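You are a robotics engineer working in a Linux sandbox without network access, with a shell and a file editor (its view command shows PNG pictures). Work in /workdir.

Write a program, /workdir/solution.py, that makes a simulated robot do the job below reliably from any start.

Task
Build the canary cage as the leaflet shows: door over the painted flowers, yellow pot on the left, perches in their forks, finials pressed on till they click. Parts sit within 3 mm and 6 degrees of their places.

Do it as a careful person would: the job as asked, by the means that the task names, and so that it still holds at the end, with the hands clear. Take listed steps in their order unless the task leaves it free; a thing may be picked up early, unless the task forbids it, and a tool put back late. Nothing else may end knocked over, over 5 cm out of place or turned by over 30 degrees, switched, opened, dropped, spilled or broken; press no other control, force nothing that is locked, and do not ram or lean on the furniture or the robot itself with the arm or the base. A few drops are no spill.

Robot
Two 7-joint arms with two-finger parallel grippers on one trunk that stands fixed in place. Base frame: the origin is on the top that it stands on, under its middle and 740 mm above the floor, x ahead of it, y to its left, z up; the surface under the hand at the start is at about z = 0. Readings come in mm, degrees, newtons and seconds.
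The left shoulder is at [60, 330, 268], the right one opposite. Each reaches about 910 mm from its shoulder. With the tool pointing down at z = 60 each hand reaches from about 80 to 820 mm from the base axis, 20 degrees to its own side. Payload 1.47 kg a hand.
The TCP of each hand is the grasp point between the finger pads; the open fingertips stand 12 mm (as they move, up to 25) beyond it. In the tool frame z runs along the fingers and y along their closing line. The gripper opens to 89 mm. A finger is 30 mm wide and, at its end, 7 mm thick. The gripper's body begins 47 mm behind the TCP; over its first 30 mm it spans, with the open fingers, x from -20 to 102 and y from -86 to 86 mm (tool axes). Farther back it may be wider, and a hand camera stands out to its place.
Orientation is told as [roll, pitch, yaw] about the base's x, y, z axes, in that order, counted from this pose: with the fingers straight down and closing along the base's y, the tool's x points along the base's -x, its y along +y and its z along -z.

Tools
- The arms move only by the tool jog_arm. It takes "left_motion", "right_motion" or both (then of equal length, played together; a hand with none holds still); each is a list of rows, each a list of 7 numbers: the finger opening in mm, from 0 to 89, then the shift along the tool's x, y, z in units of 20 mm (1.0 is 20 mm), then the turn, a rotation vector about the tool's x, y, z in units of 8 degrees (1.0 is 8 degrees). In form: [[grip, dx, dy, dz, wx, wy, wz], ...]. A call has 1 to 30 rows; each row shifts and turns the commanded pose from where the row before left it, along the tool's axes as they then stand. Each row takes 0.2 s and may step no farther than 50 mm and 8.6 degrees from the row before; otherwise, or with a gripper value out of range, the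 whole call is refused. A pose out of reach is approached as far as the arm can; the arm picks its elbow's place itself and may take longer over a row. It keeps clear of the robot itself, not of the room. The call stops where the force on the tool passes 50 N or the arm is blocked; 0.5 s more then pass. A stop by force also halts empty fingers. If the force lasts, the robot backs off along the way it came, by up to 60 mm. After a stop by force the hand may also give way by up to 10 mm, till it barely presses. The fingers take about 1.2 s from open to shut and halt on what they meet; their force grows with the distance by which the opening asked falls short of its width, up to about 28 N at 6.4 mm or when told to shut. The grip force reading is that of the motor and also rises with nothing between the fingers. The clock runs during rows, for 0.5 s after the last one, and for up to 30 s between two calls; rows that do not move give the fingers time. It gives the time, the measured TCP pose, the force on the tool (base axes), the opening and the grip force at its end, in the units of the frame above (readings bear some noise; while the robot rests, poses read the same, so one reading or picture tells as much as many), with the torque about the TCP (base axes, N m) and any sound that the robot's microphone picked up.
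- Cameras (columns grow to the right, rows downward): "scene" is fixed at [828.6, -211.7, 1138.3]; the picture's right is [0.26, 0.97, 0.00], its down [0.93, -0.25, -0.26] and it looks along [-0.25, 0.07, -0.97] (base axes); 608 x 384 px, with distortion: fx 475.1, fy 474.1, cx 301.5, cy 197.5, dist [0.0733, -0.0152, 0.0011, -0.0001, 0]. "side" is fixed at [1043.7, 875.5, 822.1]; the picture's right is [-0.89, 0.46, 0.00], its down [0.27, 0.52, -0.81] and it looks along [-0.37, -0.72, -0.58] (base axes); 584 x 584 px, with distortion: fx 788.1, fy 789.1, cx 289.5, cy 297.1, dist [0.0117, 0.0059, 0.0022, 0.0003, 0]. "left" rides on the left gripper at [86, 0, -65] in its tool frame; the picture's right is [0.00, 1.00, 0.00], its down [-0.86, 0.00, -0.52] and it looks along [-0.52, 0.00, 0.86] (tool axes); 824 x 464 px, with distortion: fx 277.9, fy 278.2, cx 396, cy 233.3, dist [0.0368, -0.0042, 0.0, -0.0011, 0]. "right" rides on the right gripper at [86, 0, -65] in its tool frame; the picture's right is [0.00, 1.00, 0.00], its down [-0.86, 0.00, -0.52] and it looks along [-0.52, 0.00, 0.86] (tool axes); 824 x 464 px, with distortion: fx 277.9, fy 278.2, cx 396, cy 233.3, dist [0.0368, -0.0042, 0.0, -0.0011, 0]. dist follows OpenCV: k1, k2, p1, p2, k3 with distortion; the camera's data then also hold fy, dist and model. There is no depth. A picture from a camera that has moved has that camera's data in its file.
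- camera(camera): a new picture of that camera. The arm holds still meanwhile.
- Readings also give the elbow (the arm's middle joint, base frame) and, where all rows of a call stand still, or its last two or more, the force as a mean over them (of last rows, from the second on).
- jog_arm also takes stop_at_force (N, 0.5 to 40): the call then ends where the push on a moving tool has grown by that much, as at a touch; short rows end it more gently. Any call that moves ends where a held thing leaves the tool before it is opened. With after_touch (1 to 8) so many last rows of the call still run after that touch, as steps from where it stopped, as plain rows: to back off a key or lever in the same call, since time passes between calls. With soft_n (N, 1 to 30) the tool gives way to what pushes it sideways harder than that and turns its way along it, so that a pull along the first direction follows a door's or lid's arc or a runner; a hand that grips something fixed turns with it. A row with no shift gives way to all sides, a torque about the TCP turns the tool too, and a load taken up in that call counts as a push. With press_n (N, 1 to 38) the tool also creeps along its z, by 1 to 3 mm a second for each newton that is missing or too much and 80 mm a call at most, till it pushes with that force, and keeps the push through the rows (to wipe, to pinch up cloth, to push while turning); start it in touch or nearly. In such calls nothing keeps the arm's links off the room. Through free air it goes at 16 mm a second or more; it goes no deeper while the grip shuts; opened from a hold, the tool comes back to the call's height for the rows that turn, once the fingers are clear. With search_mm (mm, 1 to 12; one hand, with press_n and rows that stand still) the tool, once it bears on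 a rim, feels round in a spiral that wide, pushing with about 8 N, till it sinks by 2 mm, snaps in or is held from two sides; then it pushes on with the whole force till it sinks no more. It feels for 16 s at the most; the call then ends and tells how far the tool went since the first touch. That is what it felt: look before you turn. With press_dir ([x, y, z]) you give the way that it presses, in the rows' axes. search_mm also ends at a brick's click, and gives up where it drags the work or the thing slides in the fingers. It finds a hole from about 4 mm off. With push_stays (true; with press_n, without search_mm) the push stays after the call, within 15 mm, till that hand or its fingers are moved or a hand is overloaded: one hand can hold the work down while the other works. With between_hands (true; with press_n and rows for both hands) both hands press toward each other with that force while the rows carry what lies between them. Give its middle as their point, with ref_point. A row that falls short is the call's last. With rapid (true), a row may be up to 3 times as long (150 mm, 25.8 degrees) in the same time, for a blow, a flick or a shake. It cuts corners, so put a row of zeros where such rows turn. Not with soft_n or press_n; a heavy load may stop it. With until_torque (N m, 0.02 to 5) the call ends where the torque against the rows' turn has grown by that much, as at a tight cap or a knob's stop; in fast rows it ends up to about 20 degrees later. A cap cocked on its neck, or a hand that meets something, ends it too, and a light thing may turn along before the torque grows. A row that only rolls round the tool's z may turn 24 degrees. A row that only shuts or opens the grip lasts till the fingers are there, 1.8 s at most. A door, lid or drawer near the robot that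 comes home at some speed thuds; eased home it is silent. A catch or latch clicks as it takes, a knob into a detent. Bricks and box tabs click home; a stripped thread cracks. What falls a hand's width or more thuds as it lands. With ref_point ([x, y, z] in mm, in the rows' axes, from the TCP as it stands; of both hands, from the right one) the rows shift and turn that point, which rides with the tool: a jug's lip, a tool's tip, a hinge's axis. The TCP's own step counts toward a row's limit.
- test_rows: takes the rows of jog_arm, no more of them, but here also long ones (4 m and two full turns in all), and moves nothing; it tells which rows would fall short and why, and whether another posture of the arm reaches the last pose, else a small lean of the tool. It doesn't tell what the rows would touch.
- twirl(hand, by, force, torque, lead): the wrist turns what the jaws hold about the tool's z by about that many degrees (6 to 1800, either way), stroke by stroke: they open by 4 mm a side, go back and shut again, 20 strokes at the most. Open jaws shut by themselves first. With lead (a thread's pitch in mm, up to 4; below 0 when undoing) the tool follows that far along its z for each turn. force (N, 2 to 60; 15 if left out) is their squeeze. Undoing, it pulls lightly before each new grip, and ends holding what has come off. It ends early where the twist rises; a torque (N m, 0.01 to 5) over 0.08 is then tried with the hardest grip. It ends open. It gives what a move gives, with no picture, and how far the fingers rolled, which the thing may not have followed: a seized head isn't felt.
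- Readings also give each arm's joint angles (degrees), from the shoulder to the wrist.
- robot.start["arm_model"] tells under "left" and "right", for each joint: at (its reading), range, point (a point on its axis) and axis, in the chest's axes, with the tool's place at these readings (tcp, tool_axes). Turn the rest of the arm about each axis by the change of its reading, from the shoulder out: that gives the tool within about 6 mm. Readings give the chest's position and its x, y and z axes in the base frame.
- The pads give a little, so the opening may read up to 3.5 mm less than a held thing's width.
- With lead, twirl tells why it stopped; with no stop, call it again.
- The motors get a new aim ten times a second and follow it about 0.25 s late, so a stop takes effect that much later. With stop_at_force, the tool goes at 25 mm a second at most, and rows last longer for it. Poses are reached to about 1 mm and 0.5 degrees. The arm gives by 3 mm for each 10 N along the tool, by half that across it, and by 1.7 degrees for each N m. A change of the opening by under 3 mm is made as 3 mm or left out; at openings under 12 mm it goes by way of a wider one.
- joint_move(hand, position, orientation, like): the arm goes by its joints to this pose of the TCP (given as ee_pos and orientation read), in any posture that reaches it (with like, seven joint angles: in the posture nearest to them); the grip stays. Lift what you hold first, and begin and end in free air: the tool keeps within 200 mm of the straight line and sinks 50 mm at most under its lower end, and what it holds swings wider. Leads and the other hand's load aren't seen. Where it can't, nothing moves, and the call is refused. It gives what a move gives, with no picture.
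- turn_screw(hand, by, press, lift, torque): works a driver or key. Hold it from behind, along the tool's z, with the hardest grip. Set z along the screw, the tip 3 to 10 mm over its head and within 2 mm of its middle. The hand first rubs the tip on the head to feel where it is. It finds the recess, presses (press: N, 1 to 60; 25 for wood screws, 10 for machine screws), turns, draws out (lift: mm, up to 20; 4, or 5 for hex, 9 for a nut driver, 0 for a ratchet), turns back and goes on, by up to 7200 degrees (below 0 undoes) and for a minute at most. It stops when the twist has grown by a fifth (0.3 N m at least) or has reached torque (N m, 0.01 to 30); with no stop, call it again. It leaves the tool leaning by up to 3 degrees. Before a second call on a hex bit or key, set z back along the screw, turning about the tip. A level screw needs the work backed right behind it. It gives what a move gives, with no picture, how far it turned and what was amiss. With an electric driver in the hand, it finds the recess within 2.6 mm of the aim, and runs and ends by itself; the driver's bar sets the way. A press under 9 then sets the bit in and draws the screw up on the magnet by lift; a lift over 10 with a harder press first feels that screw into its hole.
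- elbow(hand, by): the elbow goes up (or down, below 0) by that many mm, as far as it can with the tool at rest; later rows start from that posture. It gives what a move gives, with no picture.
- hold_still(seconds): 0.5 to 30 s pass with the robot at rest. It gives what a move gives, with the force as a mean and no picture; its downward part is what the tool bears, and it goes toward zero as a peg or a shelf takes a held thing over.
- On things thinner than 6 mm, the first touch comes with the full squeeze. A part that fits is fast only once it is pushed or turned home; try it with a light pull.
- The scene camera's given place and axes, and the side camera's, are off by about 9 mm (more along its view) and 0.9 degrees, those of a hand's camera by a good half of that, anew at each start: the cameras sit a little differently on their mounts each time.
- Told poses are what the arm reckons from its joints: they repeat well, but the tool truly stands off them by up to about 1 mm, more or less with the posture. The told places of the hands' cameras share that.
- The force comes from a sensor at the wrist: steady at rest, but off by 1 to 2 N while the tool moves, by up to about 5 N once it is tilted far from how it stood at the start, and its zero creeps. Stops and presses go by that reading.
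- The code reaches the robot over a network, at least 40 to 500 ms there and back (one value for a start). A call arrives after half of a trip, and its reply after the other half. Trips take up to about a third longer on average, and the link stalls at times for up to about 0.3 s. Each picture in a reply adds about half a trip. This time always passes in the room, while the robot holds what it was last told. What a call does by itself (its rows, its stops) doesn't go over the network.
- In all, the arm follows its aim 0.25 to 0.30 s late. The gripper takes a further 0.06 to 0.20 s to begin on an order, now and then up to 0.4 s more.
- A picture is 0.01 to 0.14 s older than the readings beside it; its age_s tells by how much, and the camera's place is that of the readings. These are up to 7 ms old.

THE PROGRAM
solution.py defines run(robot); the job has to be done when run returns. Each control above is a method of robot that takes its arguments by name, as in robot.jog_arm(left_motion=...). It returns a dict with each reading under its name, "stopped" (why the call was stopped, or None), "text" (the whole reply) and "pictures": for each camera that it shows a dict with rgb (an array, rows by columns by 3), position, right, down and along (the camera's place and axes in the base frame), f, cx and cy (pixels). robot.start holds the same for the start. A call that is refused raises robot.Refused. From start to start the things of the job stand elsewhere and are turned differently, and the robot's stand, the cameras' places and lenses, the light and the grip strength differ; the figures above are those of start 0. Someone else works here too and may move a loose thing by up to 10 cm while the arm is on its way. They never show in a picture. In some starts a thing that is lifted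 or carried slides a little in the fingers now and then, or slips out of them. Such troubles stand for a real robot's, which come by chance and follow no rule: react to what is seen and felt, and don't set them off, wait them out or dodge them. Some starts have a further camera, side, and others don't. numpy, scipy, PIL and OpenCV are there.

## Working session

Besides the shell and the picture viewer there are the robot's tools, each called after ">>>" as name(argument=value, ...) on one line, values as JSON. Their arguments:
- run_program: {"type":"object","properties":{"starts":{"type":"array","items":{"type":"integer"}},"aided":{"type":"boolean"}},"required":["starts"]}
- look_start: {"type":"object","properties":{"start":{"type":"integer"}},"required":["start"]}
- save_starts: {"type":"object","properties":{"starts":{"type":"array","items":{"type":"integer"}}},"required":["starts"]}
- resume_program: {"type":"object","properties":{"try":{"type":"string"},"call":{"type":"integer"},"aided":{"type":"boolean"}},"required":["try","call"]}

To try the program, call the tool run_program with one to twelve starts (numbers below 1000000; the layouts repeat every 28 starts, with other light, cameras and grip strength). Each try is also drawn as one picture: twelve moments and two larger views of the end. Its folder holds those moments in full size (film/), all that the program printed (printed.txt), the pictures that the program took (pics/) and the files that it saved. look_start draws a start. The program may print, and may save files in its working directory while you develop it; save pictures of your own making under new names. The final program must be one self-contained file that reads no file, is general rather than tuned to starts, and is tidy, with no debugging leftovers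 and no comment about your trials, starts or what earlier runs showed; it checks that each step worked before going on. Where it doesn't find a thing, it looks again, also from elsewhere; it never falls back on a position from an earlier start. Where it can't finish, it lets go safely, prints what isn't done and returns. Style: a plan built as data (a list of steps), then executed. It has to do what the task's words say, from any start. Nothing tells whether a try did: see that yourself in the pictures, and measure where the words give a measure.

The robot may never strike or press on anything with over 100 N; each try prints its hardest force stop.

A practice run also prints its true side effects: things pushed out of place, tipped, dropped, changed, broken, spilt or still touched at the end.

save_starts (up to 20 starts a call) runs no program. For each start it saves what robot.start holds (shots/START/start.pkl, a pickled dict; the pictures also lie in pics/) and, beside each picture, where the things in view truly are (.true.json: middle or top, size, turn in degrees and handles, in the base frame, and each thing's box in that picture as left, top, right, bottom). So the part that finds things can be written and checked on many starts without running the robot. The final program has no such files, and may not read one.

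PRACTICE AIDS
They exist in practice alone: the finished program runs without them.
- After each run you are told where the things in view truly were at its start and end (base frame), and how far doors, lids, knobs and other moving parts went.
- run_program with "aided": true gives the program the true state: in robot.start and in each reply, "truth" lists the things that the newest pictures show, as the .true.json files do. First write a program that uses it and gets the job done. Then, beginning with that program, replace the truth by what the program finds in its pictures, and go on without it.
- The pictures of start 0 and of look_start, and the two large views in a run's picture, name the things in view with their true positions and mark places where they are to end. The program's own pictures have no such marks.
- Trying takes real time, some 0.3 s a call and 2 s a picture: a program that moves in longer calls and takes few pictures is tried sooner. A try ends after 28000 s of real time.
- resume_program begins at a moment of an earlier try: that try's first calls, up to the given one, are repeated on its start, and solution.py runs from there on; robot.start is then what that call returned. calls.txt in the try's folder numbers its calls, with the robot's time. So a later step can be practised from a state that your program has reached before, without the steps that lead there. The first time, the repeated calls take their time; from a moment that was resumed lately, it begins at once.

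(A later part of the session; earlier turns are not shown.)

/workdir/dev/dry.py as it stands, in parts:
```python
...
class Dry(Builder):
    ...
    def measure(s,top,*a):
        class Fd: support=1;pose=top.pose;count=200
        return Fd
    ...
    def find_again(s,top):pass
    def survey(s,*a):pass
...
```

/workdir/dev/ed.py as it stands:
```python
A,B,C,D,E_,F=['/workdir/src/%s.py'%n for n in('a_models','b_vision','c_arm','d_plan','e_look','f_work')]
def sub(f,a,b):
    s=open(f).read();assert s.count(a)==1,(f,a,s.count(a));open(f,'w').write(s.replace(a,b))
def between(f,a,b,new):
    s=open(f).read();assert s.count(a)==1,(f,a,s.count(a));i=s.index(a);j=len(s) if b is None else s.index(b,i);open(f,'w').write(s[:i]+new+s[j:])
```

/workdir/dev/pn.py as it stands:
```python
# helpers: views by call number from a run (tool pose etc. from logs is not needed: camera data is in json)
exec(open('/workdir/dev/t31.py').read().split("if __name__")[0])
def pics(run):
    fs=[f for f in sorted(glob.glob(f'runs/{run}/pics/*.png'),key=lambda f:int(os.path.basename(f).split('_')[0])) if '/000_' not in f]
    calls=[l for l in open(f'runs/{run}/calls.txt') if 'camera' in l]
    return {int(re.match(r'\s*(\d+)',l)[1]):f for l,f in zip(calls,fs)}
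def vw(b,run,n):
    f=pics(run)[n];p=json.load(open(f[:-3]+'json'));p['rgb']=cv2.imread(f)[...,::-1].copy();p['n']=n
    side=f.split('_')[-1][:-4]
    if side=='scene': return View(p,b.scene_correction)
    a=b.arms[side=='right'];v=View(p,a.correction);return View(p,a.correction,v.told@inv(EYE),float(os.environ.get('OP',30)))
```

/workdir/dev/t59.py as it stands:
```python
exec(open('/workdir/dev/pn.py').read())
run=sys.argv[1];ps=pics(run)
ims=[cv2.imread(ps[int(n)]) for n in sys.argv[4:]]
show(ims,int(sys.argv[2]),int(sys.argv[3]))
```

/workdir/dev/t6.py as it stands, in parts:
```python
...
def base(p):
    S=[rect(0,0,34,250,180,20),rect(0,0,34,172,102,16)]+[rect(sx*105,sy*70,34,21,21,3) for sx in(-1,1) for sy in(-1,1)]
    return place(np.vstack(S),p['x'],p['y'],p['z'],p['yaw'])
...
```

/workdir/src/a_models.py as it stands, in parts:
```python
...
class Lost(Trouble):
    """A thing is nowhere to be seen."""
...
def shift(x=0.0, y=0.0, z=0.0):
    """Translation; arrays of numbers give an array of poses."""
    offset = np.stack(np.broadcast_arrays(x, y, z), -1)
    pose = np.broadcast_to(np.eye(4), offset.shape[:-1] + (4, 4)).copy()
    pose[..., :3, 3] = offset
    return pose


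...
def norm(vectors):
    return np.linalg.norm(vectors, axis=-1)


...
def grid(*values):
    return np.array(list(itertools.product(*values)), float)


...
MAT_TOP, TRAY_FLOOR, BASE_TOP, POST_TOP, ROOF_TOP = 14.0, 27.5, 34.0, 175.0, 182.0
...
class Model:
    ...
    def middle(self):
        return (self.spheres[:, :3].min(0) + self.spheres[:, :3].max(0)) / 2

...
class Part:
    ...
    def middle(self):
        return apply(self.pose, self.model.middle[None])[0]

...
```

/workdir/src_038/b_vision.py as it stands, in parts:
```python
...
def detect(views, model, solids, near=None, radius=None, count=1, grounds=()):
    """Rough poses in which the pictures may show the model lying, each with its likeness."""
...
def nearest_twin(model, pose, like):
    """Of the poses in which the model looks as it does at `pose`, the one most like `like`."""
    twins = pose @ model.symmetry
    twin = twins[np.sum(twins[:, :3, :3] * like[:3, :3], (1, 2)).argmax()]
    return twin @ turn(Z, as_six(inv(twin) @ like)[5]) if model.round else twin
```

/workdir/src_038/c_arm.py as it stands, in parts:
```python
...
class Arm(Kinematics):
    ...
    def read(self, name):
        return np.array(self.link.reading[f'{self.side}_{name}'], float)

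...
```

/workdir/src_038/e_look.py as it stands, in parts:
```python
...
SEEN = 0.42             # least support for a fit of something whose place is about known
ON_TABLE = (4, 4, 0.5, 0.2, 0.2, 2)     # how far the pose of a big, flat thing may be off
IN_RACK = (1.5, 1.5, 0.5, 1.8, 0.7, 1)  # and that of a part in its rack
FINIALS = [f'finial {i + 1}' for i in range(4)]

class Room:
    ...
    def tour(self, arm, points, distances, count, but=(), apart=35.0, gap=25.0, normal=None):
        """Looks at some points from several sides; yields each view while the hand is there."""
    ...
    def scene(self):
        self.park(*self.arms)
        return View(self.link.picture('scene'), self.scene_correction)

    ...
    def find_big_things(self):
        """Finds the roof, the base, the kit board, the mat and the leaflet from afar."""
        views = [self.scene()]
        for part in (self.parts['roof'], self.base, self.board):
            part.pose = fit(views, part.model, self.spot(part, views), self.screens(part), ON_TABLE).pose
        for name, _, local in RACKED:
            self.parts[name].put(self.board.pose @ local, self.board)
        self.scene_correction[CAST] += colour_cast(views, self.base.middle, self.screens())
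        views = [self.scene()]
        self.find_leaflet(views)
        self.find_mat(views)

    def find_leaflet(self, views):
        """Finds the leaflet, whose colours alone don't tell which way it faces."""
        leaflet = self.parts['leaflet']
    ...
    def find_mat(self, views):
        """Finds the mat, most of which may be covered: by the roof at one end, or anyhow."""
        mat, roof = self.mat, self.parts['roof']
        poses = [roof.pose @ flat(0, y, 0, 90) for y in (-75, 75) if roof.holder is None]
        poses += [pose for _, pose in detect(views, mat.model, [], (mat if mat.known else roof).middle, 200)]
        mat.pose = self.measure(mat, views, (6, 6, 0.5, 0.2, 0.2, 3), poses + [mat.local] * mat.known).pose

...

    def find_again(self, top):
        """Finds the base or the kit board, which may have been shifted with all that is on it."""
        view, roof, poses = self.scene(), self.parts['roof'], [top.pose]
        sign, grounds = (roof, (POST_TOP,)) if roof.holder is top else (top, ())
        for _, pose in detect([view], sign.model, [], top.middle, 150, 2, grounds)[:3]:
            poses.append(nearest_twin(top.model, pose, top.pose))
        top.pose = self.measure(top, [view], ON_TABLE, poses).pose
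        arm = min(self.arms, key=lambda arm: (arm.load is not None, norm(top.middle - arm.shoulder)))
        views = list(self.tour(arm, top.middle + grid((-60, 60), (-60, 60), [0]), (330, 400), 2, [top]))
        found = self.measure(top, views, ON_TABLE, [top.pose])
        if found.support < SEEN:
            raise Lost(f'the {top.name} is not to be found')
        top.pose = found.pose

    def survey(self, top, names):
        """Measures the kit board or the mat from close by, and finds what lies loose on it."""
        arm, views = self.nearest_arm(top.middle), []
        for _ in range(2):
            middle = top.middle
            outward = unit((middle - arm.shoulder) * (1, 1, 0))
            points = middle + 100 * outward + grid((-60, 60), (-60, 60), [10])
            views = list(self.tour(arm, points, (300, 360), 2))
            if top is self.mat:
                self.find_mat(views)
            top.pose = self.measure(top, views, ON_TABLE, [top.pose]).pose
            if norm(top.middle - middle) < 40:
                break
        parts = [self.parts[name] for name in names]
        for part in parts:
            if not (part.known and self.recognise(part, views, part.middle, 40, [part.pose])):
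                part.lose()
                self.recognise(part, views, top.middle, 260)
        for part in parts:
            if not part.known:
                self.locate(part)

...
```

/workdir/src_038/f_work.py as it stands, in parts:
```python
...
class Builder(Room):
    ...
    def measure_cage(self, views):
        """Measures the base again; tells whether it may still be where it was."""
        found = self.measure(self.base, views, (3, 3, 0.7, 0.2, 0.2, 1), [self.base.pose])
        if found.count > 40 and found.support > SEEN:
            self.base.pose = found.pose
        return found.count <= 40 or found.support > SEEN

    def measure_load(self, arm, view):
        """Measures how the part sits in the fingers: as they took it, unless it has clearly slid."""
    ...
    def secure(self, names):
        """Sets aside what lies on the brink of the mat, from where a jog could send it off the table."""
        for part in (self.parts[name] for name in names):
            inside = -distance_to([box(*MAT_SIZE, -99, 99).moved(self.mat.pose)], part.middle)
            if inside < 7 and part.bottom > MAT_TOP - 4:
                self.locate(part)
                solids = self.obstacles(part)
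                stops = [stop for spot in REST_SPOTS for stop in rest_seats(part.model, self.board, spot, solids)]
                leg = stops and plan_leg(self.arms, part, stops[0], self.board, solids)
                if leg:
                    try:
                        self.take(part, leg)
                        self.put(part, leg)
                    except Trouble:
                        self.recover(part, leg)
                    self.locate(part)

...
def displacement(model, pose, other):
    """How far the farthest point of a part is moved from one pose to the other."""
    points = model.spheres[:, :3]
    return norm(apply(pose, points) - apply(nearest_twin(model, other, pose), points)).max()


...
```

```bash
cd /workdir && python - <<'E'
exec(open('/workdir/dev/ed.py').read())
sub(E_,"""FINIALS = [f'finial""","""# Shifts from which a fit is tried, since a row of bars also fits a bar's width away.
NEARBY = shift(*grid((0, -11, 11), (0, -11, 11)).T)
FINIALS = [f'finial""")
between(E_,"    def find_again(self, top):","    def survey(self, top, names):",'''    def find_again(self, top):
        """Finds the base or the kit board, which may have been shifted with all that is on it."""
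        roof = self.parts['roof']
        sign, grounds = (roof, (POST_TOP,)) if roof.holder is top else (top, ())
        for count in (2, 3, 4):
            view = self.scene()
            poses = [nearest_twin(top.model, pose, top.pose)
                     for _, pose in detect([view], sign.model, [], top.middle, 150, 2, grounds)[:3]]
            top.pose = self.measure(top, [view], ON_TABLE, [top.pose, *poses]).pose
            arm = min(self.arms, key=lambda arm: (arm.load is not None, norm(top.middle - arm.shoulder)))
            points = top.middle + grid((-60, 60), (-60, 60), [0])
            views = list(self.tour(arm, points, (330, 400), count, [top]))
            found = self.measure(top, views, ON_TABLE, top.pose @ NEARBY)
            if found.support > SEEN - 0.03 * (count - 2):
                top.pose = found.pose
                return
        raise Lost(f'the {top.name} is not to be found')

''')
sub(E_,"""                self.find_mat(views)
            top.pose = self.measure(top, views, ON_TABLE, [top.pose]).pose
""","""                self.find_mat(views)
            else:
                top.pose = self.measure(top, views, ON_TABLE, top.pose @ NEARBY).pose
""")
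sub(F,"""        if found.count > 40 and found.support > SEEN:
            self.base.pose = found.pose
        return found.count <= 40 or found.support > SEEN
""","""        if found.count > 40 and found.support > SEEN:
            self.base.pose = found.pose
        unmoved = displacement(self.base.model, found.pose, self.base.pose) < 3
        return found.count <= 40 or unmoved and found.support > SEEN - 0.08
""")
sub(F,"""        for part in (self.parts[name] for name in names):
            inside =""","""        for part in sorted((self.parts[name] for name in names), key=lambda part: -part.middle[X]):
            inside =""")
E
cat src/d_plan.py; cat dev/dry.py
```

```text
# ------------------------------------------------------------------------------------ planning

BACK_OFF = 55.0         # how far the open hand stands off a grasp before and after it
LEG_COST = 3.0
ROLL_OPENING = 6.0      # fingertips this far apart keep a round part from getting away under them
MEETING_PLACE = 420, 0, 400     # where one hand passes a part to the other
# Bare places on and beside the kit board, in its frame.
REST_SPOTS = ((-132, -118, MAT_TOP), (135, 20, MAT_TOP), (135, -110, MAT_TOP), (130, 110, MAT_TOP),
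              (-255, -150, 0), (-255, -50, 0))


@dataclass
class Seat:
    """A place for a part, and how the part goes in: straight down."""
    holder: Part
    local: np.ndarray
    depth: float                # it is home when it has sunk this far below the rim
    hover: float                # where it is measured, above home
    short: float = 0.0          # the fingers may have to let go this far above home
    asides: tuple = ((0, 0),)   # the hand stands off by one of these, in its x and y, to see it
    grooved: bool = False
    final: bool = True

    @property
    def pose(self):
        return self.holder.pose @ self.local

    @property
    def entered(self):
        """The height above home under which the part has surely passed the rim."""
        return self.depth - min(5, (self.depth - self.short) / 2)


@dataclass
class Leg:
    """One carry: an arm takes the part, seen as lying at `source`, and puts it on a seat."""
    arm: object
    grasp: Grasp
    source: np.ndarray
    seat: Seat
    goal: np.ndarray
    cost: float     # of this carry and of those that have to follow it
    relay: object = None    # the leg of the other arm, if that takes the part over at `goal`


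def stances(arm, model, pose, grasps, rise, solids):
    """How well an arm can hold a part at a pose, having come or going up by `rise`.

    Gives a cost for each grasp and each of the part's symmetries; it is infinite where the
    arm does not reach or the hand does not fit.
    """
    tools = pose @ model.symmetry @ np.array([g.tool for g in grasps])[:, None]
    cost = (angle_between(tools[..., :3, Z], np.array([0, 0, -1.0])) / 40) ** 2
    cost[cost > np.array([[2.4 if g.steady or model.round else 4.8] for g in grasps])] = np.inf
    postures = []
    for poses in (shift(z=rise) @ tools, tools, tools @ shift(z=-BACK_OFF)):
        alive = np.isfinite(cost)
        q = np.zeros(cost.shape + (7,))
        q[alive], reached = arm.joints(poses[alive])
        cost[alive] += np.where(reached, arm.strain(q[alive]) / 2, np.inf)
        postures.append(q)
    lifted, at, backed = postures
    cost[np.maximum(np.abs(lifted - at), np.abs(backed - at)).max(-1) > 60] = np.inf
    openings, leeway = np.array([[(g.opening, g.leeway)] * cost.shape[1] for g in grasps]).transpose(2, 0, 1)
    for opening in np.unique(openings):
        for q, tightness in ((at, 1.0), ((at + backed) / 2, 0.3), (backed, 0), (lifted, 0)):
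            alive = np.isfinite(cost) & (openings == opening)
            gap = arm.clearance(q[alive], gripper_spheres(opening), solids) + leeway[alive]
            cost[alive] += np.where(gap > 0, tightness * np.exp(-np.maximum(gap, 0) / 2), np.inf)
    return cost


def loaded_spheres(model, in_hand, width):
    """The spheres of a hand that holds a part."""
    load = np.c_[apply(in_hand, model.spheres[:, :3]), model.spheres[:, 3]]
    return np.vstack([gripper_spheres(width), load])


def rest_seats(model, board, spot, solids):
    """Ways to set a part down on the way, so that it can be taken anew."""
    yaws = range(0, 360, 45)
    if model is POST:
        rests = [turn(Z, yaw) for yaw in yaws]
    elif model.round:
        lying = [rest for rest in model.rests if rest[Z, Z] < 0.5 and rest[Z, Z] > -0.5]
        rests = [rest for rest in model.rests if rest[Z, Z] > 0.5]
        rests += [turn(Z, yaw) @ rest for rest in lying for yaw in yaws]
    else:
        rests = []
    seats = [Seat(board, shift(*spot) @ rest, 0, 30, 3.5 * (model is FINIAL), final=False) for rest in rests]
    return [seat for seat in seats if is_free(model, seat.pose, spot[Z], solids)]


def approachable(leg, part, solids):
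    """Whether the open hand has a clear way from where it parks to where it stands off its grasp."""
    start, end = leg.arm.joints(np.array([leg.arm.parking, leg.source @ leg.grasp.tool @ shift(z=-BACK_OFF)]))[0]
    return leg.arm.route(start, end, gripper_spheres(leg.grasp.opening), solids + part.solids()) is not None


def plan_leg(arms, part, seat, board, solids):
    """The first carry of a chain that brings a part to its seat, or None."""
    model = part.model
    leg = cheapest_leg(arms, part, model.grasps, seat, board, solids)
    if leg is None and model.makeshifts:
        costs = np.min([stances(arm, model, part.pose, model.makeshifts, model.lift, solids) for arm in arms], (0, 2))
        best = [model.makeshifts[i] for i in np.argsort(costs + [g.cost for g in model.makeshifts])[:16]]
        leg = cheapest_leg(arms, part, model.grasps + best, seat, board, solids)
    return leg


def cheapest_leg(arms, part, grasps, seat, board, solids):
    """The first carry of the cheapest chain of up to three, or None."""
    model = part.model
    own = np.array([g.cost for g in grasps])

    def table(pose, rise):
        return np.array([stances(arm, model, pose, grasps, rise, solids) for arm in arms])

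    def putting(stop):
        costs = table(shift(z=stop.short) @ stop.pose, stop.hover - stop.short)
        if stop.final:
            costs[:, [not g.steady for g in grasps]] = np.inf
        return costs

    def carry(take, put):
        return take.min(2) + put.min(2) + own + LEG_COST

    def feasible(choices):
        """The cheapest of (cost of the rest, seat, table) that has a clear way through the air."""
        totals = np.array([carry(here, put) + rest for rest, _, put in choices])
        for index in np.argsort(totals, axis=None)[:12]:
            c, a, g = np.unravel_index(index, totals.shape)
            if np.isfinite(totals[c, a, g]):
                _, stop, put = choices[c]
                leg = Leg(arms[a], grasps[g], part.pose @ model.symmetry[here[a, g].argmin()],
                          stop, stop.pose @ model.symmetry[put[a, g].argmin()], totals[c, a, g])
                ends = np.array([shift(z=model.lift) @ leg.source, shift(z=stop.hover) @ leg.goal])
                start, end = leg.arm.joints(ends @ leg.grasp.tool)[0]
                spheres = loaded_spheres(model, inv(leg.grasp.tool), leg.grasp.width)
                if leg.arm.route(start, end, spheres, solids) is not None and approachable(leg, part, solids):
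                    return leg
        return None

    here, home = table(part.pose, model.lift), putting(seat)
    direct = feasible([(0.0, seat, home)])
    if (direct and direct.cost < 2 * LEG_COST + 2) or np.isinf(here).all() or np.isinf(home).all():
        return direct
    for spot in REST_SPOTS:
        stops = rest_seats(model, board, spot, solids)
        puts = [putting(stop) for stop in stops]
        takes = [table(stop.pose, model.lift) for stop in stops]
        last = [carry(take, home).min() for take in takes]
        rest = [min(least, min(carry(take, put).min() + more for put, more in zip(puts, last)))
                for take, least in zip(takes, last)]
        leg = stops and feasible(list(zip(rest, stops, puts)))
        if leg:
            return direct if direct and direct.cost < leg.cost else leg
    return direct or (None if model.round else plan_relay(arms, part, seat, here[..., 0] + own, home, solids))


def meeting(arms, model, grasps, solids):
    """The best pose in mid air in which two arms can both hold a part, with its cost."""
    tools = np.array([grasp.tool for grasp in grasps])
    one, two = tools[:, :3, Z]
    frame = shift(*tools[:, :3, 3].mean(0))
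    frame[:3, Y], frame[:3, Z] = unit(two - one) * np.sign(arms[0].shoulder[Y]), -unit(one + two)
    frame[:3, X] = np.cross(frame[:3, Y], frame[:3, Z])
    yaw, pitch, roll = grid((-30, 0, 30), (-30, 0), (-20, 0, 20)).T
    poses = shift(*MEETING_PLACE) @ turn(Z, yaw) @ turn(Y, pitch) @ turn(X, roll) @ inv(frame)
    costs = sum(arm.strain_at(poses @ tool @ shift(z=back))
                for arm, tool in zip(arms, tools) for back in (0, -BACK_OFF)) / 2
    costs[[distance_to(solids, apply(pose, model.spheres[:, :3])).min() < 30 for pose in poses]] = np.inf
    return poses[costs.argmin()], costs.min()


def plan_relay(arms, part, seat, taking, home, solids):
    """Legs that pass a fallen part from hand to hand, once or twice, till it is held rightly; or None."""
    model, grasps = part.model, part.model.grasps
    own, tools = np.array([g.cost for g in grasps]), np.array([g.tool for g in grasps])
    hands = [gripper_spheres(g.opening) for g in grasps]
    hands = [(apply(tool, hand[:, :3]), hand[:, 3]) for tool, hand in zip(tools, hands)]

    @cache
    def passing(a, g, h):
        """The pose and the cost at which arm a with grasp g hands the part to grasp h."""
        (these, radii), (those, others) = hands[g], hands[h]
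        gap = (norm(these[:, None] - those) - radii[:, None] - others).min()
        if gap < 12 or grasps[h].opening < grasps[h].width + 7 or not 40 < angle_between(*tools[[g, h], :3, Z]) < 140:
            return None, np.inf
        pose, cost = meeting((arms[a], arms[1 - a]), model, (grasps[g], grasps[h]), solids)
        return pose, cost + 20 / gap + own[h] + LEG_COST

    def cheapest(costs, count):
        return [g for g in np.argsort(costs)[:count] if np.isfinite(costs[g])]

    chains = [(taking[a, g] + LEG_COST, a, [g], [part.pose]) for a in (0, 1) for g in cheapest(taking[a], 10)]
    for _ in range(2):
        longer = []
        for cost, a, held, poses in chains:
            for h in cheapest(own + np.minimum(home[1 - a].min(1), 3), 60):
                pose, more = passing(a, held[-1], h)
                if np.isfinite(more):
                    longer.append((cost + more, 1 - a, held + [h], poses + [pose]))
        chains = sorted(longer, key=lambda chain: chain[0])[:12]
        cost, a, held, poses = min(longer, key=lambda chain: chain[0] + home[chain[1], chain[2][-1]].min(),
                                   default=(np.inf, 0, [0], []))
        if np.isfinite(cost + home[a, held[-1]].min()):
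            leg, goal = None, seat.pose @ model.symmetry[home[a, held[-1]].argmin()]
            for g, source in zip(held[::-1], poses[::-1]):
                leg, goal, a = Leg(arms[a], grasps[g], source, seat, goal, cost, leg), source, 1 - a
            return leg
    return None


def plan_pushes(arms, pose, solids):
    """Arms and tool poses that put the shut fingertips on top of a finial; the best come first."""
    pushes = [pinch(from_above(0, 0, 29, 0, tilt), 0, 0, (tilt / 15) ** 2) for tilt in range(-30, 31, 10)]
    options = []
    for arm in arms:
        tools = pose @ FINIAL.symmetry @ np.array([push.tool for push in pushes])[:, None]
        costs = stances(arm, FINIAL, pose, pushes, 30, solids) + [[push.cost] for push in pushes]
        costs += norm(arm.joints(tools)[0] - arm.posture) / 100
        options += [(cost, arm, tool) for cost, tool in zip(costs.ravel(), tools.reshape(-1, 4, 4))
                    if np.isfinite(cost)]
    return [option[1:] for option in sorted(options, key=lambda option: option[0])]


def rolling_ways(part, solids):
    """Ways along which a round, lying part can be rolled into the open; the best come first."""
    skin, axis = apply(part.pose, part.model.skin), part.pose[:3, Z]
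    beside = [solid for solid in solids if solid.skin()[:, Z].max() > part.bottom + 4]
    least, options = min(distance_to(beside, skin).min(), 0) - 1, []
    for length in (20, -20, 35, -35, 60, -60) if part.model.round and abs(axis[Z]) < 0.3 else ():
        way = length * unit(np.cross(axis, (0, 0, 1)))
        gaps = distance_to(beside, skin + np.linspace(0.2, 1, 5)[:, None, None] * way).min(1)
        if gaps.min() > least:
            options.append((abs(length) + 0.3 * way[X] - 2 * min(gaps[-1], 16), way))
    return [way for _, way in sorted(options, key=lambda option: option[0])]


def plan_roll(arms, part, solids):
    """An arm, a tool pose and a way by which fingertips roll a part to where it can be gripped."""
    model, hand = part.model, gripper_spheres(ROLL_OPENING)
    skin = apply(part.pose, model.skin)
    yaw, pitch, roll = grid(range(0, 360, 10), (0, -15, -30, 15), (0, -12, 12)).T
    tools = (from_above(*skin[skin[:, Z] > skin[:, Z].max() - 0.5].mean(0), yaw, pitch) @ turn(X, roll)
             @ shift(12 * np.sign(pitch), 0, -fingertip(ROLL_OPENING) - np.abs(roll) / 6))
    awkward = (roll / 12) ** 2 + (pitch / 15) ** 2 + 8 * np.abs(tools[:, :3, Y] @ part.pose[:3, Z])
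    for way in rolling_ways(part, solids):
        there = shift(*way) @ part.pose
        if all(np.isinf(stances(arm, model, there, model.grasps, model.lift, solids)).all() for arm in arms):
            continue
        path = np.vstack([np.linspace(0 * way, way, 4), (0, 0, 30), way + (0, 0, 30)])
        for arm in sorted(arms, key=lambda arm: norm(part.middle - arm.shoulder)):
            q, reached = arm.joints(shift(*path.T) @ tools[:, None])
            fits = reached.all(1) & (np.ptp(q, axis=1).max(1) < 60) & (arm.clearance(q, hand, solids).min(1) > 0)
            if fits.any():
                return arm, tools[np.where(fits, awkward + arm.strain(q).max(1), np.inf).argmin()], way
    raise Trouble(f'no grasp brings the {part.name} to its place')


def is_free(model, pose, ground, solids):
    """Whether a part could stand at a pose with room round it, and clear of the robot's trunk."""
    points = apply(pose, model.spheres[:, :3])
    points[:, Z] = np.maximum(points[:, Z], ground + 9)
    beside = [s for s in solids if s.pose[Z, 3] + s.half[Z] > ground + 2]
    return norm(points[:, :2]).min() > 220 and np.all(distance_to(beside, points) > model.spheres[:, 3] + 6)


def viewpoints(arm, points, distances, solids, screens, gap, normal=None):
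    """Tool poses from which the hand's camera looks at the points, with its rays and their costs.

    It is to look from above, or else along the normal of a face.
    """
    sight = np.array([-np.sin(np.radians(22)), 0, np.cos(np.radians(22))])
    pitches = (-15, 0, 20, 35) if normal is None else (-50, -35, -20, 0)
    rows = grid(range(0, 360, 20), pitches, (-20, 0, 20), distances)
    yaw, pitch, roll, distance = rows.T
    back = -EYE[:3, 3] - distance[:, None] * sight
    tools = from_above(*points.mean(0), yaw, pitch) @ turn(X, roll) @ shift(*back.T)
    q, reached = arm.joints(tools)
    reached[reached] = arm.clearance(q[reached], arm.spheres, solids) > gap
    tools, q, rows = tools[reached], q[reached], rows[reached]
    rays = tools[:, :3, :3] @ sight
    hidden = [hidden_by(screens, points, (tool @ EYE)[:3, 3]).mean() for tool in tools]
    aslant = np.degrees(np.arccos(np.abs(rays[:, Z] if normal is None else rays @ normal).clip(0, 1)))
    cost = (arm.strain(q) + 8 * np.array(hidden) + 3 * (rows[:, 3] / distances[0] - 1)
            + (rows[:, 2] / 30) ** 2 + (rows[:, 1] / 45) ** 2 + norm(q - arm.posture) / 200
            + (aslant / (35 if normal is None else 22)) ** 2)
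    return tools, rays, cost
# kinematic dry run of the whole plan from a recorded survey, with jitter: python dev/dry.py SEED RUN..
import sys,os,pickle,time,glob
exec(''.join(open(f).read() for f in sorted(glob.glob('/workdir/src/*.py'))))
np.set_printoptions(precision=1,suppress=True,linewidth=200)
exec(open('/workdir/dev/merge.py').read())
class Fake:
    class Refused(Exception):pass
    def __init__(s,st):
        s.start=st;s.r={k:v for k,v in st.items() if k!='pictures'};s.r['text']='heard: snap';s.r['stopped']=None;s.want=None;s.n=0
    def pose(s,side):
        p=shift(*s.r[side+'_ee_pos']);p[:3,:3]=Rotation.from_euler('xyz',s.r[side+'_orientation'],degrees=True).as_matrix();return p@DOWN
    def set(s,side,p):
        s.r[side+'_ee_pos']=p[:3,3].copy();s.r[side+'_orientation']=Rotation.from_matrix((p@DOWN)[:3,:3]).as_euler('xyz',degrees=True)
    def jog_arm(s,left_motion=None,right_motion=None,**k):
        s.n+=1
        for side,rows in(('left',left_motion),('right',right_motion)):
            if rows is None: continue
            p=s.pose(side)
            for r in rows:
                assert norm(np.array(r[1:4]))*20<=50 and norm(np.array(r[4:]))*8<=8.6,r
                p=p@nudge(np.array(r[1:])*(20,20,20,8,8,8));s.r[side+'_grip_width']=max(r[0],s.want.get(side,0))
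            s.set(side,p)
        return s.r
    def joint_move(s,hand,position,orientation,like):
        s.n+=1;s.r[hand+'_ee_pos']=position;s.r[hand+'_orientation']=orientation;return s.r
    def hold_still(s,seconds): s.n+=1;return s.r
Arm.look=lambda s:'view'
class Dry(Builder):
    def look_again(s,arm,part,hold,*a): return part.pose@hold
    def measure_load(s,*a):pass
    def measure_cage(s,v):return True
    def look_across(s,arm,watcher,by_cage):
        part=arm.load
        for v in s.tour(watcher,apply(part.pose,part.model.marks[0][2]),(270,330,400),3,[part],20,35,part.pose[:3,Y]): return
        s.note('noacross')
    def sits_right(s,part,seat,views): part.put(nearest_twin(part.model,seat.pose,part.pose),s.base);return True
    def recognise(s,part,views,*a,**k):
        if not views: s.note('noview');return False
        return part.known
    def measure(s,top,*a):
        class Fd: support=1;pose=top.pose;count=200
        return Fd
    def check_racks(s,*a):pass
    def find_again(s,top):pass
    def survey(s,*a):pass
    def haunts(s,part):
        if part.known: yield part.middle,max(15,part.model.size/4)
    def seize(s,part,leg):
        w=s.link.robot.want;g=leg.arm.grip
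        def grip(o):
            w[leg.arm.side]=leg.grasp.width if o<leg.grasp.width else 0;g(o)
        w[leg.arm.side]=0;leg.arm.grip=grip
        s.note(leg.arm.side[0]+('%.0f'%leg.cost if leg.cost>7 else ''),False)
        try:Builder.seize(s,part,leg)
        finally: del leg.arm.grip
    def let_go(s,arm,o): s.link.robot.want[arm.side]=0;Builder.let_go(s,arm,o)
    def roll_out(s,p): s.note('roll');Builder.roll_out(s,p)
    def note(s,t,loud=True): s.out.append(t);s.loud|=loud
_ti=Trouble.__init__
def _t(self,*a):
    _ti(self,*a);f=sys._getframe(1);ch=[]
    while f and len(ch)<5: ch.append(f.f_code.co_name);f=f.f_back
    if 'tour' not in ch and 'press' not in ch: B.note('!'+'<'.join(ch[:4]))
Trouble.__init__=_t
def dry(run,seed,first=6,step=None,edit=None):
    global B
    s=int(run.split('start')[1])%28;rng=np.random.default_rng(seed)
    B=b=Dry(Fake(pickle.load(open(f'/workdir/shots/{s}/start.pkl','rb'))));st=pickle.load(open(f'/workdir/runs/{run}/st/{first}.pkl','rb'))
    b.link.robot.want={};b.link.reading=b.link.robot.r
    for n,(h,l,more) in st['parts'].items(): b.parts[n].holder,b.parts[n].local=b.parts.get(h),l
    for n,p in b.parts.items():
        if seed and p.known and p.holder is None:
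            k=3 if n=='leaflet' else 1.5;m=shift(*p.middle);p.pose=flat(*rng.normal(0,k,2))@m@turn(Z,rng.normal(0,.3 if p.model.size>100 else 3))@inv(m)@p.pose
    for a in b.arms: b.link.robot.set(a.side,a.parking);a.aim=a.pose
    if edit: edit(b)
    out='';t0=time.time()
    for i,(text,act,args) in list(enumerate(make_plan(b)))[first:step]:
        b.out,b.loud=[],False
        try: act(*args)
        except Trouble as e:
            out+=f' {i}:FAIL[{" ".join(b.out[:5])}]'
            if act!=b.fit_part: continue
            for a in b.arms: a.load=None
            min(b.spare(args[0]),key=lambda p:p.middle[2]).put(args[1].pose,b.base);continue
        if b.loud or len(b.out)>1: out+=f' {i}:'+','.join(b.out)
    print(run,'L%d'%s,seed,out,'%dcalls %.0fs'%(b.link.robot.n,time.time()-t0),flush=True)
    return b
def layouts():
    L={}
    for f in sorted(glob.glob('/workdir/runs/*/st/6.pkl')):
        run=f.split('/')[-3]
        if run[:3] in('024','025','026','028','034') or run[:3]>'036': L[int(run.split('start')[1])%28]=run
    return [L[k] for k in sorted(L)]
def listing(b,p,a,pose,rise,top=6,steady=True):
    m=p.model;c=stances(a,m,pose,m.grasps,rise,[])
    named=[(n,q.solids()) for n,q in b.parts.items() if q.known and q is not p]+[('fence',b.fence)];rows=[]
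    for g,s in zip(*np.where(np.isfinite(c))):
        if steady and not m.grasps[g].steady: continue
        t=pose@m.symmetry[s]@m.grasps[g].tool
        q=a.joints(np.array([t,t@shift(z=-BACK_OFF),shift(z=rise)@t]))[0];k=[]
        for n,ss in named:
            P,R_=a.cover(q,gripper_spheres(m.grasps[g].opening));d=distance_to(ss,P)-R_
            if d.min()<0: i=np.unravel_index(d.argmin(),d.shape);k.append((n,int(i[0]),int(i[1]) if i[1]<8 else 'hand%d'%i[1],round(float(d.min()),1)))
        rows.append((-min([x[3] for x in k],default=0),g,t[:3,2].round(2),t[:3,0].round(1),q[0,:4].round(),k))
    for r in sorted(rows,key=lambda r:r[0])[:top]: print('    ',*r[1:])
if __name__=='__main__' and sys.argv[0].endswith('dry.py'):
    runs=sys.argv[2:] or layouts()
    if runs[0] in('even','odd'): runs=layouts()[runs[0]=='odd'::2]
    for run in runs: dry(run,int(sys.argv[1]))
```

View /workdir/runs/028_start29/film.png

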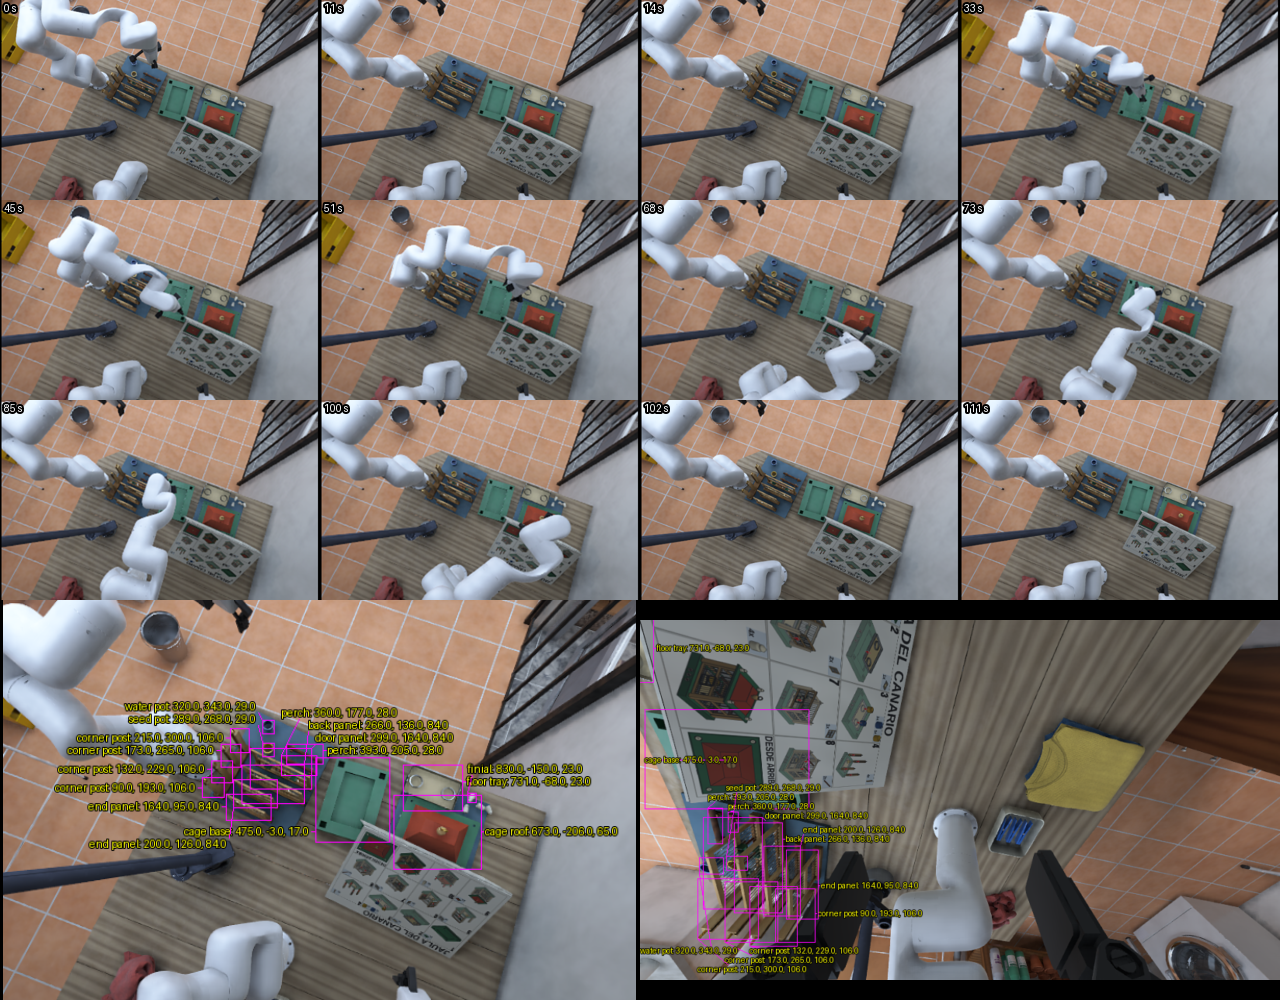

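```bash
cd /workdir && ls -d runs/*start1 runs/*start29 runs/*start57; python dev/dry.py 0 034_start57; cat dev/merge.py; cat src/c_arm.py
```

```text
runs/009_start1
runs/025_start1
runs/028_start29
runs/034_start57
034_start57 L1 0  6:r17,r16 12:FAIL[!fit_part<dry<<module> !fit_part<dry<<module> !fit_part<dry<<module> !fit_part<dry<<module> !fit_part<dry<<module>] 26:r18,l13,r 28:r15,l8 673calls 122s
_mp = make_plan
def make_plan(b):
    p = _mp(b); (_, f, a), (t, g, c) = p[6:8]
    def both(*c): f(*a); g(*c)
    return p[:6] + [(t, both, c)] + p[8:]


# ---------------------------------------------------------------------------------------- arms

UPPER_ARM, FOREARM, HAND = (52.5, 0, 293), (-77.5, 0, 342.5), (-76, 0, 246.8)
JOINT_LOW = np.array([-150, -70, -1, 43, -150, 14, -166])
JOINT_HIGH = np.array([150, 100, 1, 162, 150, 150, 166])
SAG = 30.0          # how far a carried part may slide down in the fingers unseen
HOP = np.array([40, 30, 30, 40, 60, 40, 100])      # longest step of each joint in one free move
# Spheres that cover the upper arm and the forearm, each in the frame of its link.
UPPER_SPHERES = np.array([(4, 0, 90, 64), (19, 0, 140, 66), (38, 0, 190, 62), (52, 0, 293, 72)])
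FOREARM_SPHERES = np.array([(-40, 0, 70, 66), (-77, 0, 150, 55), (-77, 0, 250, 55), (-77, 0, 342, 68)])


class Kinematics:
    """One arm with its third joint at zero, which keeps the elbow up."""

    def __init__(self, shoulder):
        self.shoulder = np.array(shoulder, float)

    def links(self, q):
        """Poses of upper arm, forearm and tool."""
        upper = shift(*self.shoulder) @ turn(Z, q[..., 0]) @ turn(Y, q[..., 1]) @ turn(Z, q[..., 2])
        fore = upper @ shift(*UPPER_ARM) @ turn(Y, q[..., 3])
        wrist = fore @ shift(*FOREARM) @ turn(Z, q[..., 4]) @ turn(Y, q[..., 5])
        return upper, fore, wrist @ shift(*HAND) @ turn(Z, q[..., 6] + 180)

    def tool(self, q):
        return self.links(q)[2]

    def joints(self, tools, slack=0.0):
        """Joint angles for tool poses, and whether each is well within reach."""
        one, two = norm(UPPER_ARM), norm(FOREARM)
        lean_one, lean_two = (np.arctan2(link[X], link[Z]) for link in (UPPER_ARM, FOREARM))
        axis = tools[..., :3, Z]
        flange = tools[..., :3, 3] - HAND[Z] * axis - self.shoulder
        forearm = unit(flange * (1, 1, 0))
        for _ in range(14):
            wrist = flange + HAND[X] * unit(forearm - axis * np.sum(forearm * axis, -1)[..., None])
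            bend = np.arccos(np.clip((norm(wrist) ** 2 - one ** 2 - two ** 2) / (2 * one * two), -1, 1))
            swing = np.arctan2(wrist[..., Y], wrist[..., X])
            pitch = (np.arctan2(norm(wrist[..., :2]), wrist[..., Z]) - lean_one
                     - np.arctan2(two * np.sin(bend), one + two * np.cos(bend)))
            elbow = bend + lean_one - lean_two
            out = np.sin(pitch + elbow)
            forearm = 0.2 * forearm + 0.8 * np.stack(
                [out * np.cos(swing), out * np.sin(swing), np.cos(pitch + elbow)], -1)
        fore = turn(Z, np.degrees(swing)) @ turn(Y, np.degrees(pitch + elbow))
        m = np.swapaxes(fore, -1, -2) @ tools @ turn(Z, 180)
        q = np.degrees(np.stack([
            swing, pitch, 0 * swing, elbow, np.arctan2(m[..., 1, 2], m[..., 0, 2]),
            np.arccos(np.clip(m[..., 2, 2], -1, 1)), np.arctan2(m[..., 2, 1], -m[..., 2, 0])], -1))
        reached = norm(self.tool(q)[..., :3, 3] - tools[..., :3, 3]) < 0.5
        return q, reached & np.all((q >= JOINT_LOW - slack) & (q <= JOINT_HIGH + slack), -1)

    def cover(self, q, hand_spheres):
        """Centres and radii of the spheres that cover the arm with its hand."""
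        sets = UPPER_SPHERES, FOREARM_SPHERES, hand_spheres
        points = np.concatenate([apply(link, s[:, :3]) for link, s in zip(self.links(q), sets)], -2)
        return points, np.broadcast_to(np.concatenate([s[:, 3] for s in sets]), points.shape[:-1])

    def clearance(self, q, hand_spheres, solids):
        """Smallest gap between the solids and the arm with its hand, for each row of q."""
        points, radii = self.cover(q, hand_spheres)
        gaps = points[..., Z] - radii
        for solid in solids:
            reach = np.abs(solid.pose[:3, :3]) @ solid.half + 30
            near = np.all(np.abs(points - solid.pose[:3, 3]) < reach + radii[..., None], -1)
            gaps[near] = np.minimum(gaps[near], distance_to([solid], points[near]) - radii[near])
        return gaps.min(-1)

    @staticmethod
    def strain(q):
        """A cost for postures that are stretched, twisted or near a singular wrist."""
        return ((np.maximum(66 - q[..., 3], 0) / 18) ** 2 + (np.maximum(35 - q[..., 5], 0) / 15) ** 2
                + (np.maximum(np.abs(q[..., 6]) - 130, 0) / 45) ** 2 + (q[..., 6] / 400) ** 2)

    def strain_at(self, tools):
        """The strain at each of some tool poses; it is infinite out of reach."""
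        q, reached = self.joints(tools, slack=3)
        return np.where(reached, self.strain(q), np.inf)

    def climb(self, q, height):
        """Joint angles that lift the tool to a height, drawing it in where reach runs out."""
        tool, path = self.tool(q), [q]
        inward = unit((self.shoulder - tool[:3, 3]) * (1, 1, 0))
        while tool[Z, 3] < height - 1:
            draws = np.arange(0, 80, 6.0)[:, None] * inward + (0, 0, min(30, height - tool[Z, 3]))
            options = shift(*draws.T) @ tool
            angles, reached = self.joints(options)
            reached &= np.abs(angles - path[-1]).max(1) < 45
            if not reached.any():
                break
            tool = options[reached.argmax()]
            path.append(angles[reached.argmax()])
        return path

    def fill(self, waypoints):
        """The way through some joint angles, in steps that fit into one row of motion."""
        path = [waypoints[0]]
        for a, b in zip(waypoints, waypoints[1:]):
            tools = self.tool(np.linspace(a, b, 13))
            travel = norm(np.diff(tools[:, :3, 3], axis=0)).max() * 12
            spin = max(norm(as_six(step)[3:]) for step in inv(tools[:-1]) @ tools[1:]) * 12
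            count = int(np.ceil(max(travel / 32, spin / 7, np.abs(b - a).max() / 10)))
            path += list(np.linspace(a, b, count + 1)[1:])

    def route(self, start, goal, spheres, solids, sag=0.0, margin=14.0):
        """A clear way between two postures, as postures going up, across and down; or None."""
        def clear(waypoints, gap, hand=spheres):
            path = self.fill(waypoints)
            dense = np.vstack([path, (path[1:] + path[:-1]) / 2])
            return self.clearance(dense, hand, solids).min() >= gap

        sagging = np.vstack([spheres, spheres + (*(-sag * self.tool(start)[Z, :3]), 0)]) if sag else spheres
        tight = np.minimum(self.clearance(np.array([start, goal]), spheres, solids) - 2, margin)
        lowest = min(self.tool(start)[Z, 3], self.tool(goal)[Z, 3])
        for height in np.arange(lowest, 520, 40):
            up, down = self.climb(start, height), self.climb(goal, height)[::-1]
            if not (clear(up, min(tight[0], 4)) and clear(down, min(tight[1], 4))):
                continue
            drawn_in = (up[-1] + down[0]) / 2
            drawn_in[[1, 3, 4, 5]] = -10, 85, 0, 105
            for across in ([up[-1], down[0]], [up[-1], drawn_in, down[0]]):
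                if clear(across, margin, sagging):
                    return up, across, down
        return None


def between(start, goal, step, spin):
    """Poses along the straight way from start to goal, both included."""
    change = as_six(inv(start) @ goal)
    count = max(1, int(np.ceil(max(norm(change[:3]) / step, norm(change[3:]) / spin))))
    return np.array([start @ nudge(change * i / count) for i in range(count + 1)])


class Link:
    """Makes the calls to the robot and keeps its newest readings."""

    def __init__(self, robot):
        self.robot, self.reading = robot, robot.start
        self.clicked = False        # whether something was heard to click home

    def call(self, control, **arguments):
        try:
            self.reading = getattr(self.robot, control)(**arguments)
        except self.robot.Refused as refusal:
            raise NoWay(f'the robot refused {control}: {refusal}') from None
        self.clicked |= bool(re.search('heard:.*(snap|click)', self.reading['text']))
        return self.reading

    def picture(self, camera):
        return self.robot.camera(camera=camera)['pictures'][camera]


class Arm(Kinematics):
    """One arm of the robot, with its gripper and its camera."""

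    def __init__(self, link, side):
        start = link.robot.start
        super().__init__(np.add(start['arm_model'][side]['point'][0], start['chest position']))
        self.link, self.side = link, side
        self.aim, self.opening = self.pose, 89.0        # as last asked for
        self.correction = np.zeros(CAST.stop)       # of its camera
        self.load, self.held = None, 0.0    # the part in its fingers, and their opening on it
        self.gripped = None                 # the pose in which the fingers took it
        sign = np.sign(self.shoulder[Y])
        self.mirror = np.array([-sign, 1, -sign, 1, -sign, 1, -sign])
        self.parking = from_above(320, 460 * sign, 430, 30 * sign)

    def read(self, name):
        return np.array(self.link.reading[f'{self.side}_{name}'], float)

    @property
    def pose(self):
        pose = shift(*self.read('ee_pos'))
        pose[:3, :3] = Rotation.from_euler('xyz', self.read('orientation'), degrees=True).as_matrix()
        return pose @ DOWN

    @property
    def pads(self):
        """The frame in which a held part may slide: between the pads, with its z as steep as can be."""
        pose = self.pose @ shift(z=16)
        return pose @ turn(Y, np.degrees(np.arctan2(-pose[Z, X], -pose[Z, Z])))

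    @property
    def posture(self):
        return self.joints(self.pose)[0]

    @property
    def width(self):
        return float(self.read('grip_width'))

    @property
    def holding(self):
        return self.width > (2 * self.opening + self.held) / 3

    @property
    def spheres(self):
        if self.load is None:
            return gripper_spheres(self.width)
        return loaded_spheres(self.load.model, self.load.local, self.width)

    def solids(self):
        """The arm as an obstacle for the other one."""
        return [Solid(shift(*centre), np.full(3, 0.9 * radius), True)
                for centre, radius in zip(*self.cover(self.posture, gripper_spheres(self.width)))]

    def look(self):
        self.link.call('hold_still', seconds=0.5)
        return View(self.link.picture(self.side), self.correction, self.pose, self.width)

    def move(self, control, aim, **arguments):
        """Makes a call that moves the arm to a pose; tells whether it was stopped on the way."""
        stopped = self.link.call(control, **arguments)['stopped']
        astray = norm((self.pose - aim)[:3, 3]) > 6
        self.aim = self.pose if stopped or astray or 'press_n' in arguments else aim
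        if self.load is not None and not self.holding:
            raise Slipped(f'it slipped out of the {self.side} hand')
        if stopped and not {'stop_at_force', 'press_n'} & set(arguments):
            raise Trouble(f'the {self.side} arm was stopped: {stopped}')
        return bool(stopped)

    def follow(self, poses, **options):
        """Moves through poses, one row of motion for each; tells whether a touch ended that."""
        for first in range(0, len(poses), 30):
            way = np.array([self.aim, *poses[first:first + 30]])
            rows = [[self.opening, *(as_six(step) / (20, 20, 20, 8, 8, 8)).tolist()]
                    for step in inv(way[:-1]) @ way[1:]]
            if self.move('jog_arm', way[-1], **{f'{self.side}_motion': rows}, **options):
                return True
        return False

    def glide(self, goal, step=25.0, guard=None):
        """Goes straight to a pose.  With a guard (N), a touch ends the move and True is returned."""
        poses = between(self.aim, goal, step, 5.0)[1:]
        if not self.joints(poses, slack=7)[1].all():
            raise NoWay(f'the {self.side} arm does not reach that far')
        return self.follow(poses, **({'stop_at_force': guard} if guard else {}))

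    def carry(self, pose, step=25.0, guard=None):
        """Like glide, but to a pose of the part in the fingers."""
        return self.glide(pose @ inv(self.load.local), step, guard)

    def rise(self, height):
        self.follow(self.tool(self.fill(self.climb(self.posture, height))[1:]))

    def above(self, tool, rise):
        """The pose over another from which the hand comes down to that."""
        posture, reached = self.joints(tool, slack=3)
        return self.tool(self.climb(posture, tool[Z, 3] + rise)[-1]) if reached else tool

    def grip(self, opening):
        opening = float(np.clip(opening, 0, 89))
        if opening != self.opening:
            self.opening = opening
            self.follow([self.aim] * 3)

    def swing(self, posture):
        """Goes to a posture by the joints, through free air."""
        pose = self.tool(posture)
        angles = Rotation.from_matrix((pose @ DOWN)[:3, :3]).as_euler('xyz', degrees=True)
        self.move('joint_move', pose, hand=self.side, position=pose[:3, 3].tolist(),
                  orientation=angles.tolist(), like=(posture * self.mirror).tolist())

    def travel(self, goal, solids):
        """Goes to a pose by a clear way."""
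        posture, reached = self.joints(goal, slack=3)
        ways = (self.route(self.posture, posture, self.spheres, solids, sag)
                for sag in ((0,) if self.load is None else (SAG, 0)))
        way = reached and next(filter(None, ways), None)
        if not way:
            raise NoWay(f'the {self.side} arm has no clear way')
        up, across, down = way
        self.follow(self.tool(self.fill(up)[1:]))
        for a, b in zip(across, across[1:]):
            hops = int(np.ceil(np.max(np.abs(b - a) / HOP)))
            for hop in np.linspace(a, b, hops + 1)[1:]:
                self.swing(hop)
        self.follow(self.tool(self.fill(down)[1:]))
```

```bash
cd /workdir && grep -n "^==\|!!" runs/034_start57/log.txt | cut -c1-120; ls runs/034_start57/pics | wc -l; grep "leaflet" runs/034_start57/log.txt | cut -c1-200;  python dev/t59.py 034_start57 420 2 $(grep camera runs/034_start57/calls.txt | awk '{print $1}' | sed -n '4p;8p;11p;14p;15p;18p')
```

```text
1:== 0 arms out of the view  call 0  real 0
6:== 1 base and kit found  call 4  real 8
20:== 2 cameras calibrated  call 6  real 52
51:== 3 front of the base found  call 53  real 140
57:== 4 kit board surveyed  call 58  real 153
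68:== 5 mat surveyed  call 69  real 241
93:== 6 base within reach  call 85  real 520
100:== 7 tray fitted  call 85  real 522
107: !! Trouble no grasp brings the tray to its place
114: !! Trouble no grasp brings the tray to its place
121: !! Trouble no grasp brings the tray to its place
128: !! Trouble no grasp brings the tray to its place
135: !! Trouble no grasp brings the tray to its place
142: !! Trouble no grasp brings the tray to its place
149: !! Trouble no grasp brings the tray to its place
156: !! Trouble no grasp brings the tray to its place
163: !! Trouble no grasp brings the tray to its place
170: !! Trouble no grasp brings the tray to its place
171:== 99 stand down call 0 real 0
88
  fit find_leaflet<find_big_things leaflet pics[6] sup 0.54 n130 d[-3.8  5.9  0.  -0.1  0.3 -0.4] -> (611.2 -314.4 202.5|131.2|[-0.73, -0.64, -0.22]) 0.1s 
  fit find_leaflet<find_big_things leaflet pics[6] sup 0.29 n124 d[-23.  -25.4  -0.   -0.2   0.1   6.3] -> (664.6 -454.6 -0.3|93.9|[0.0, 0.0, 1.0]) 0.1s 
  fit find_leaflet<find_big_things leaflet pics[6] sup 0.29 n128 d[-26.1 -13.4   0.   -0.    0.2  -5. ] -> (583.1 -65.7 203.3|-101.4|[0.95, -0.19, -0.23]) 0.1s 
  fit find_leaflet<find_big_things leaflet pics[6] sup 0.20 n90 d[ 27.7 -20.4  -0.    0.   -0.1   8.7] -> (641.5 -99.4 -0.2|-63.2|[-0.0, -0.0, 1.0]) 0.1s 
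  fit find_leaflet<find_big_things leaflet pics[6] sup 0.32 n62 d[-34.3 -32.3   0.    0.    0.    7.5] -> (346.8 -695.5 203.0|40.4|[-0.63, 0.74, -0.22]) 0.1s 
  fit find_leaflet<find_big_things leaflet pics[6] sup 0.22 n107 d[ -5.6 -14.5   0.    0.    0.1  -0.6] -> (856.2 -169.7 0.2|-149.2|[0.0, -0.0, 1.0]) 0.1s 
```

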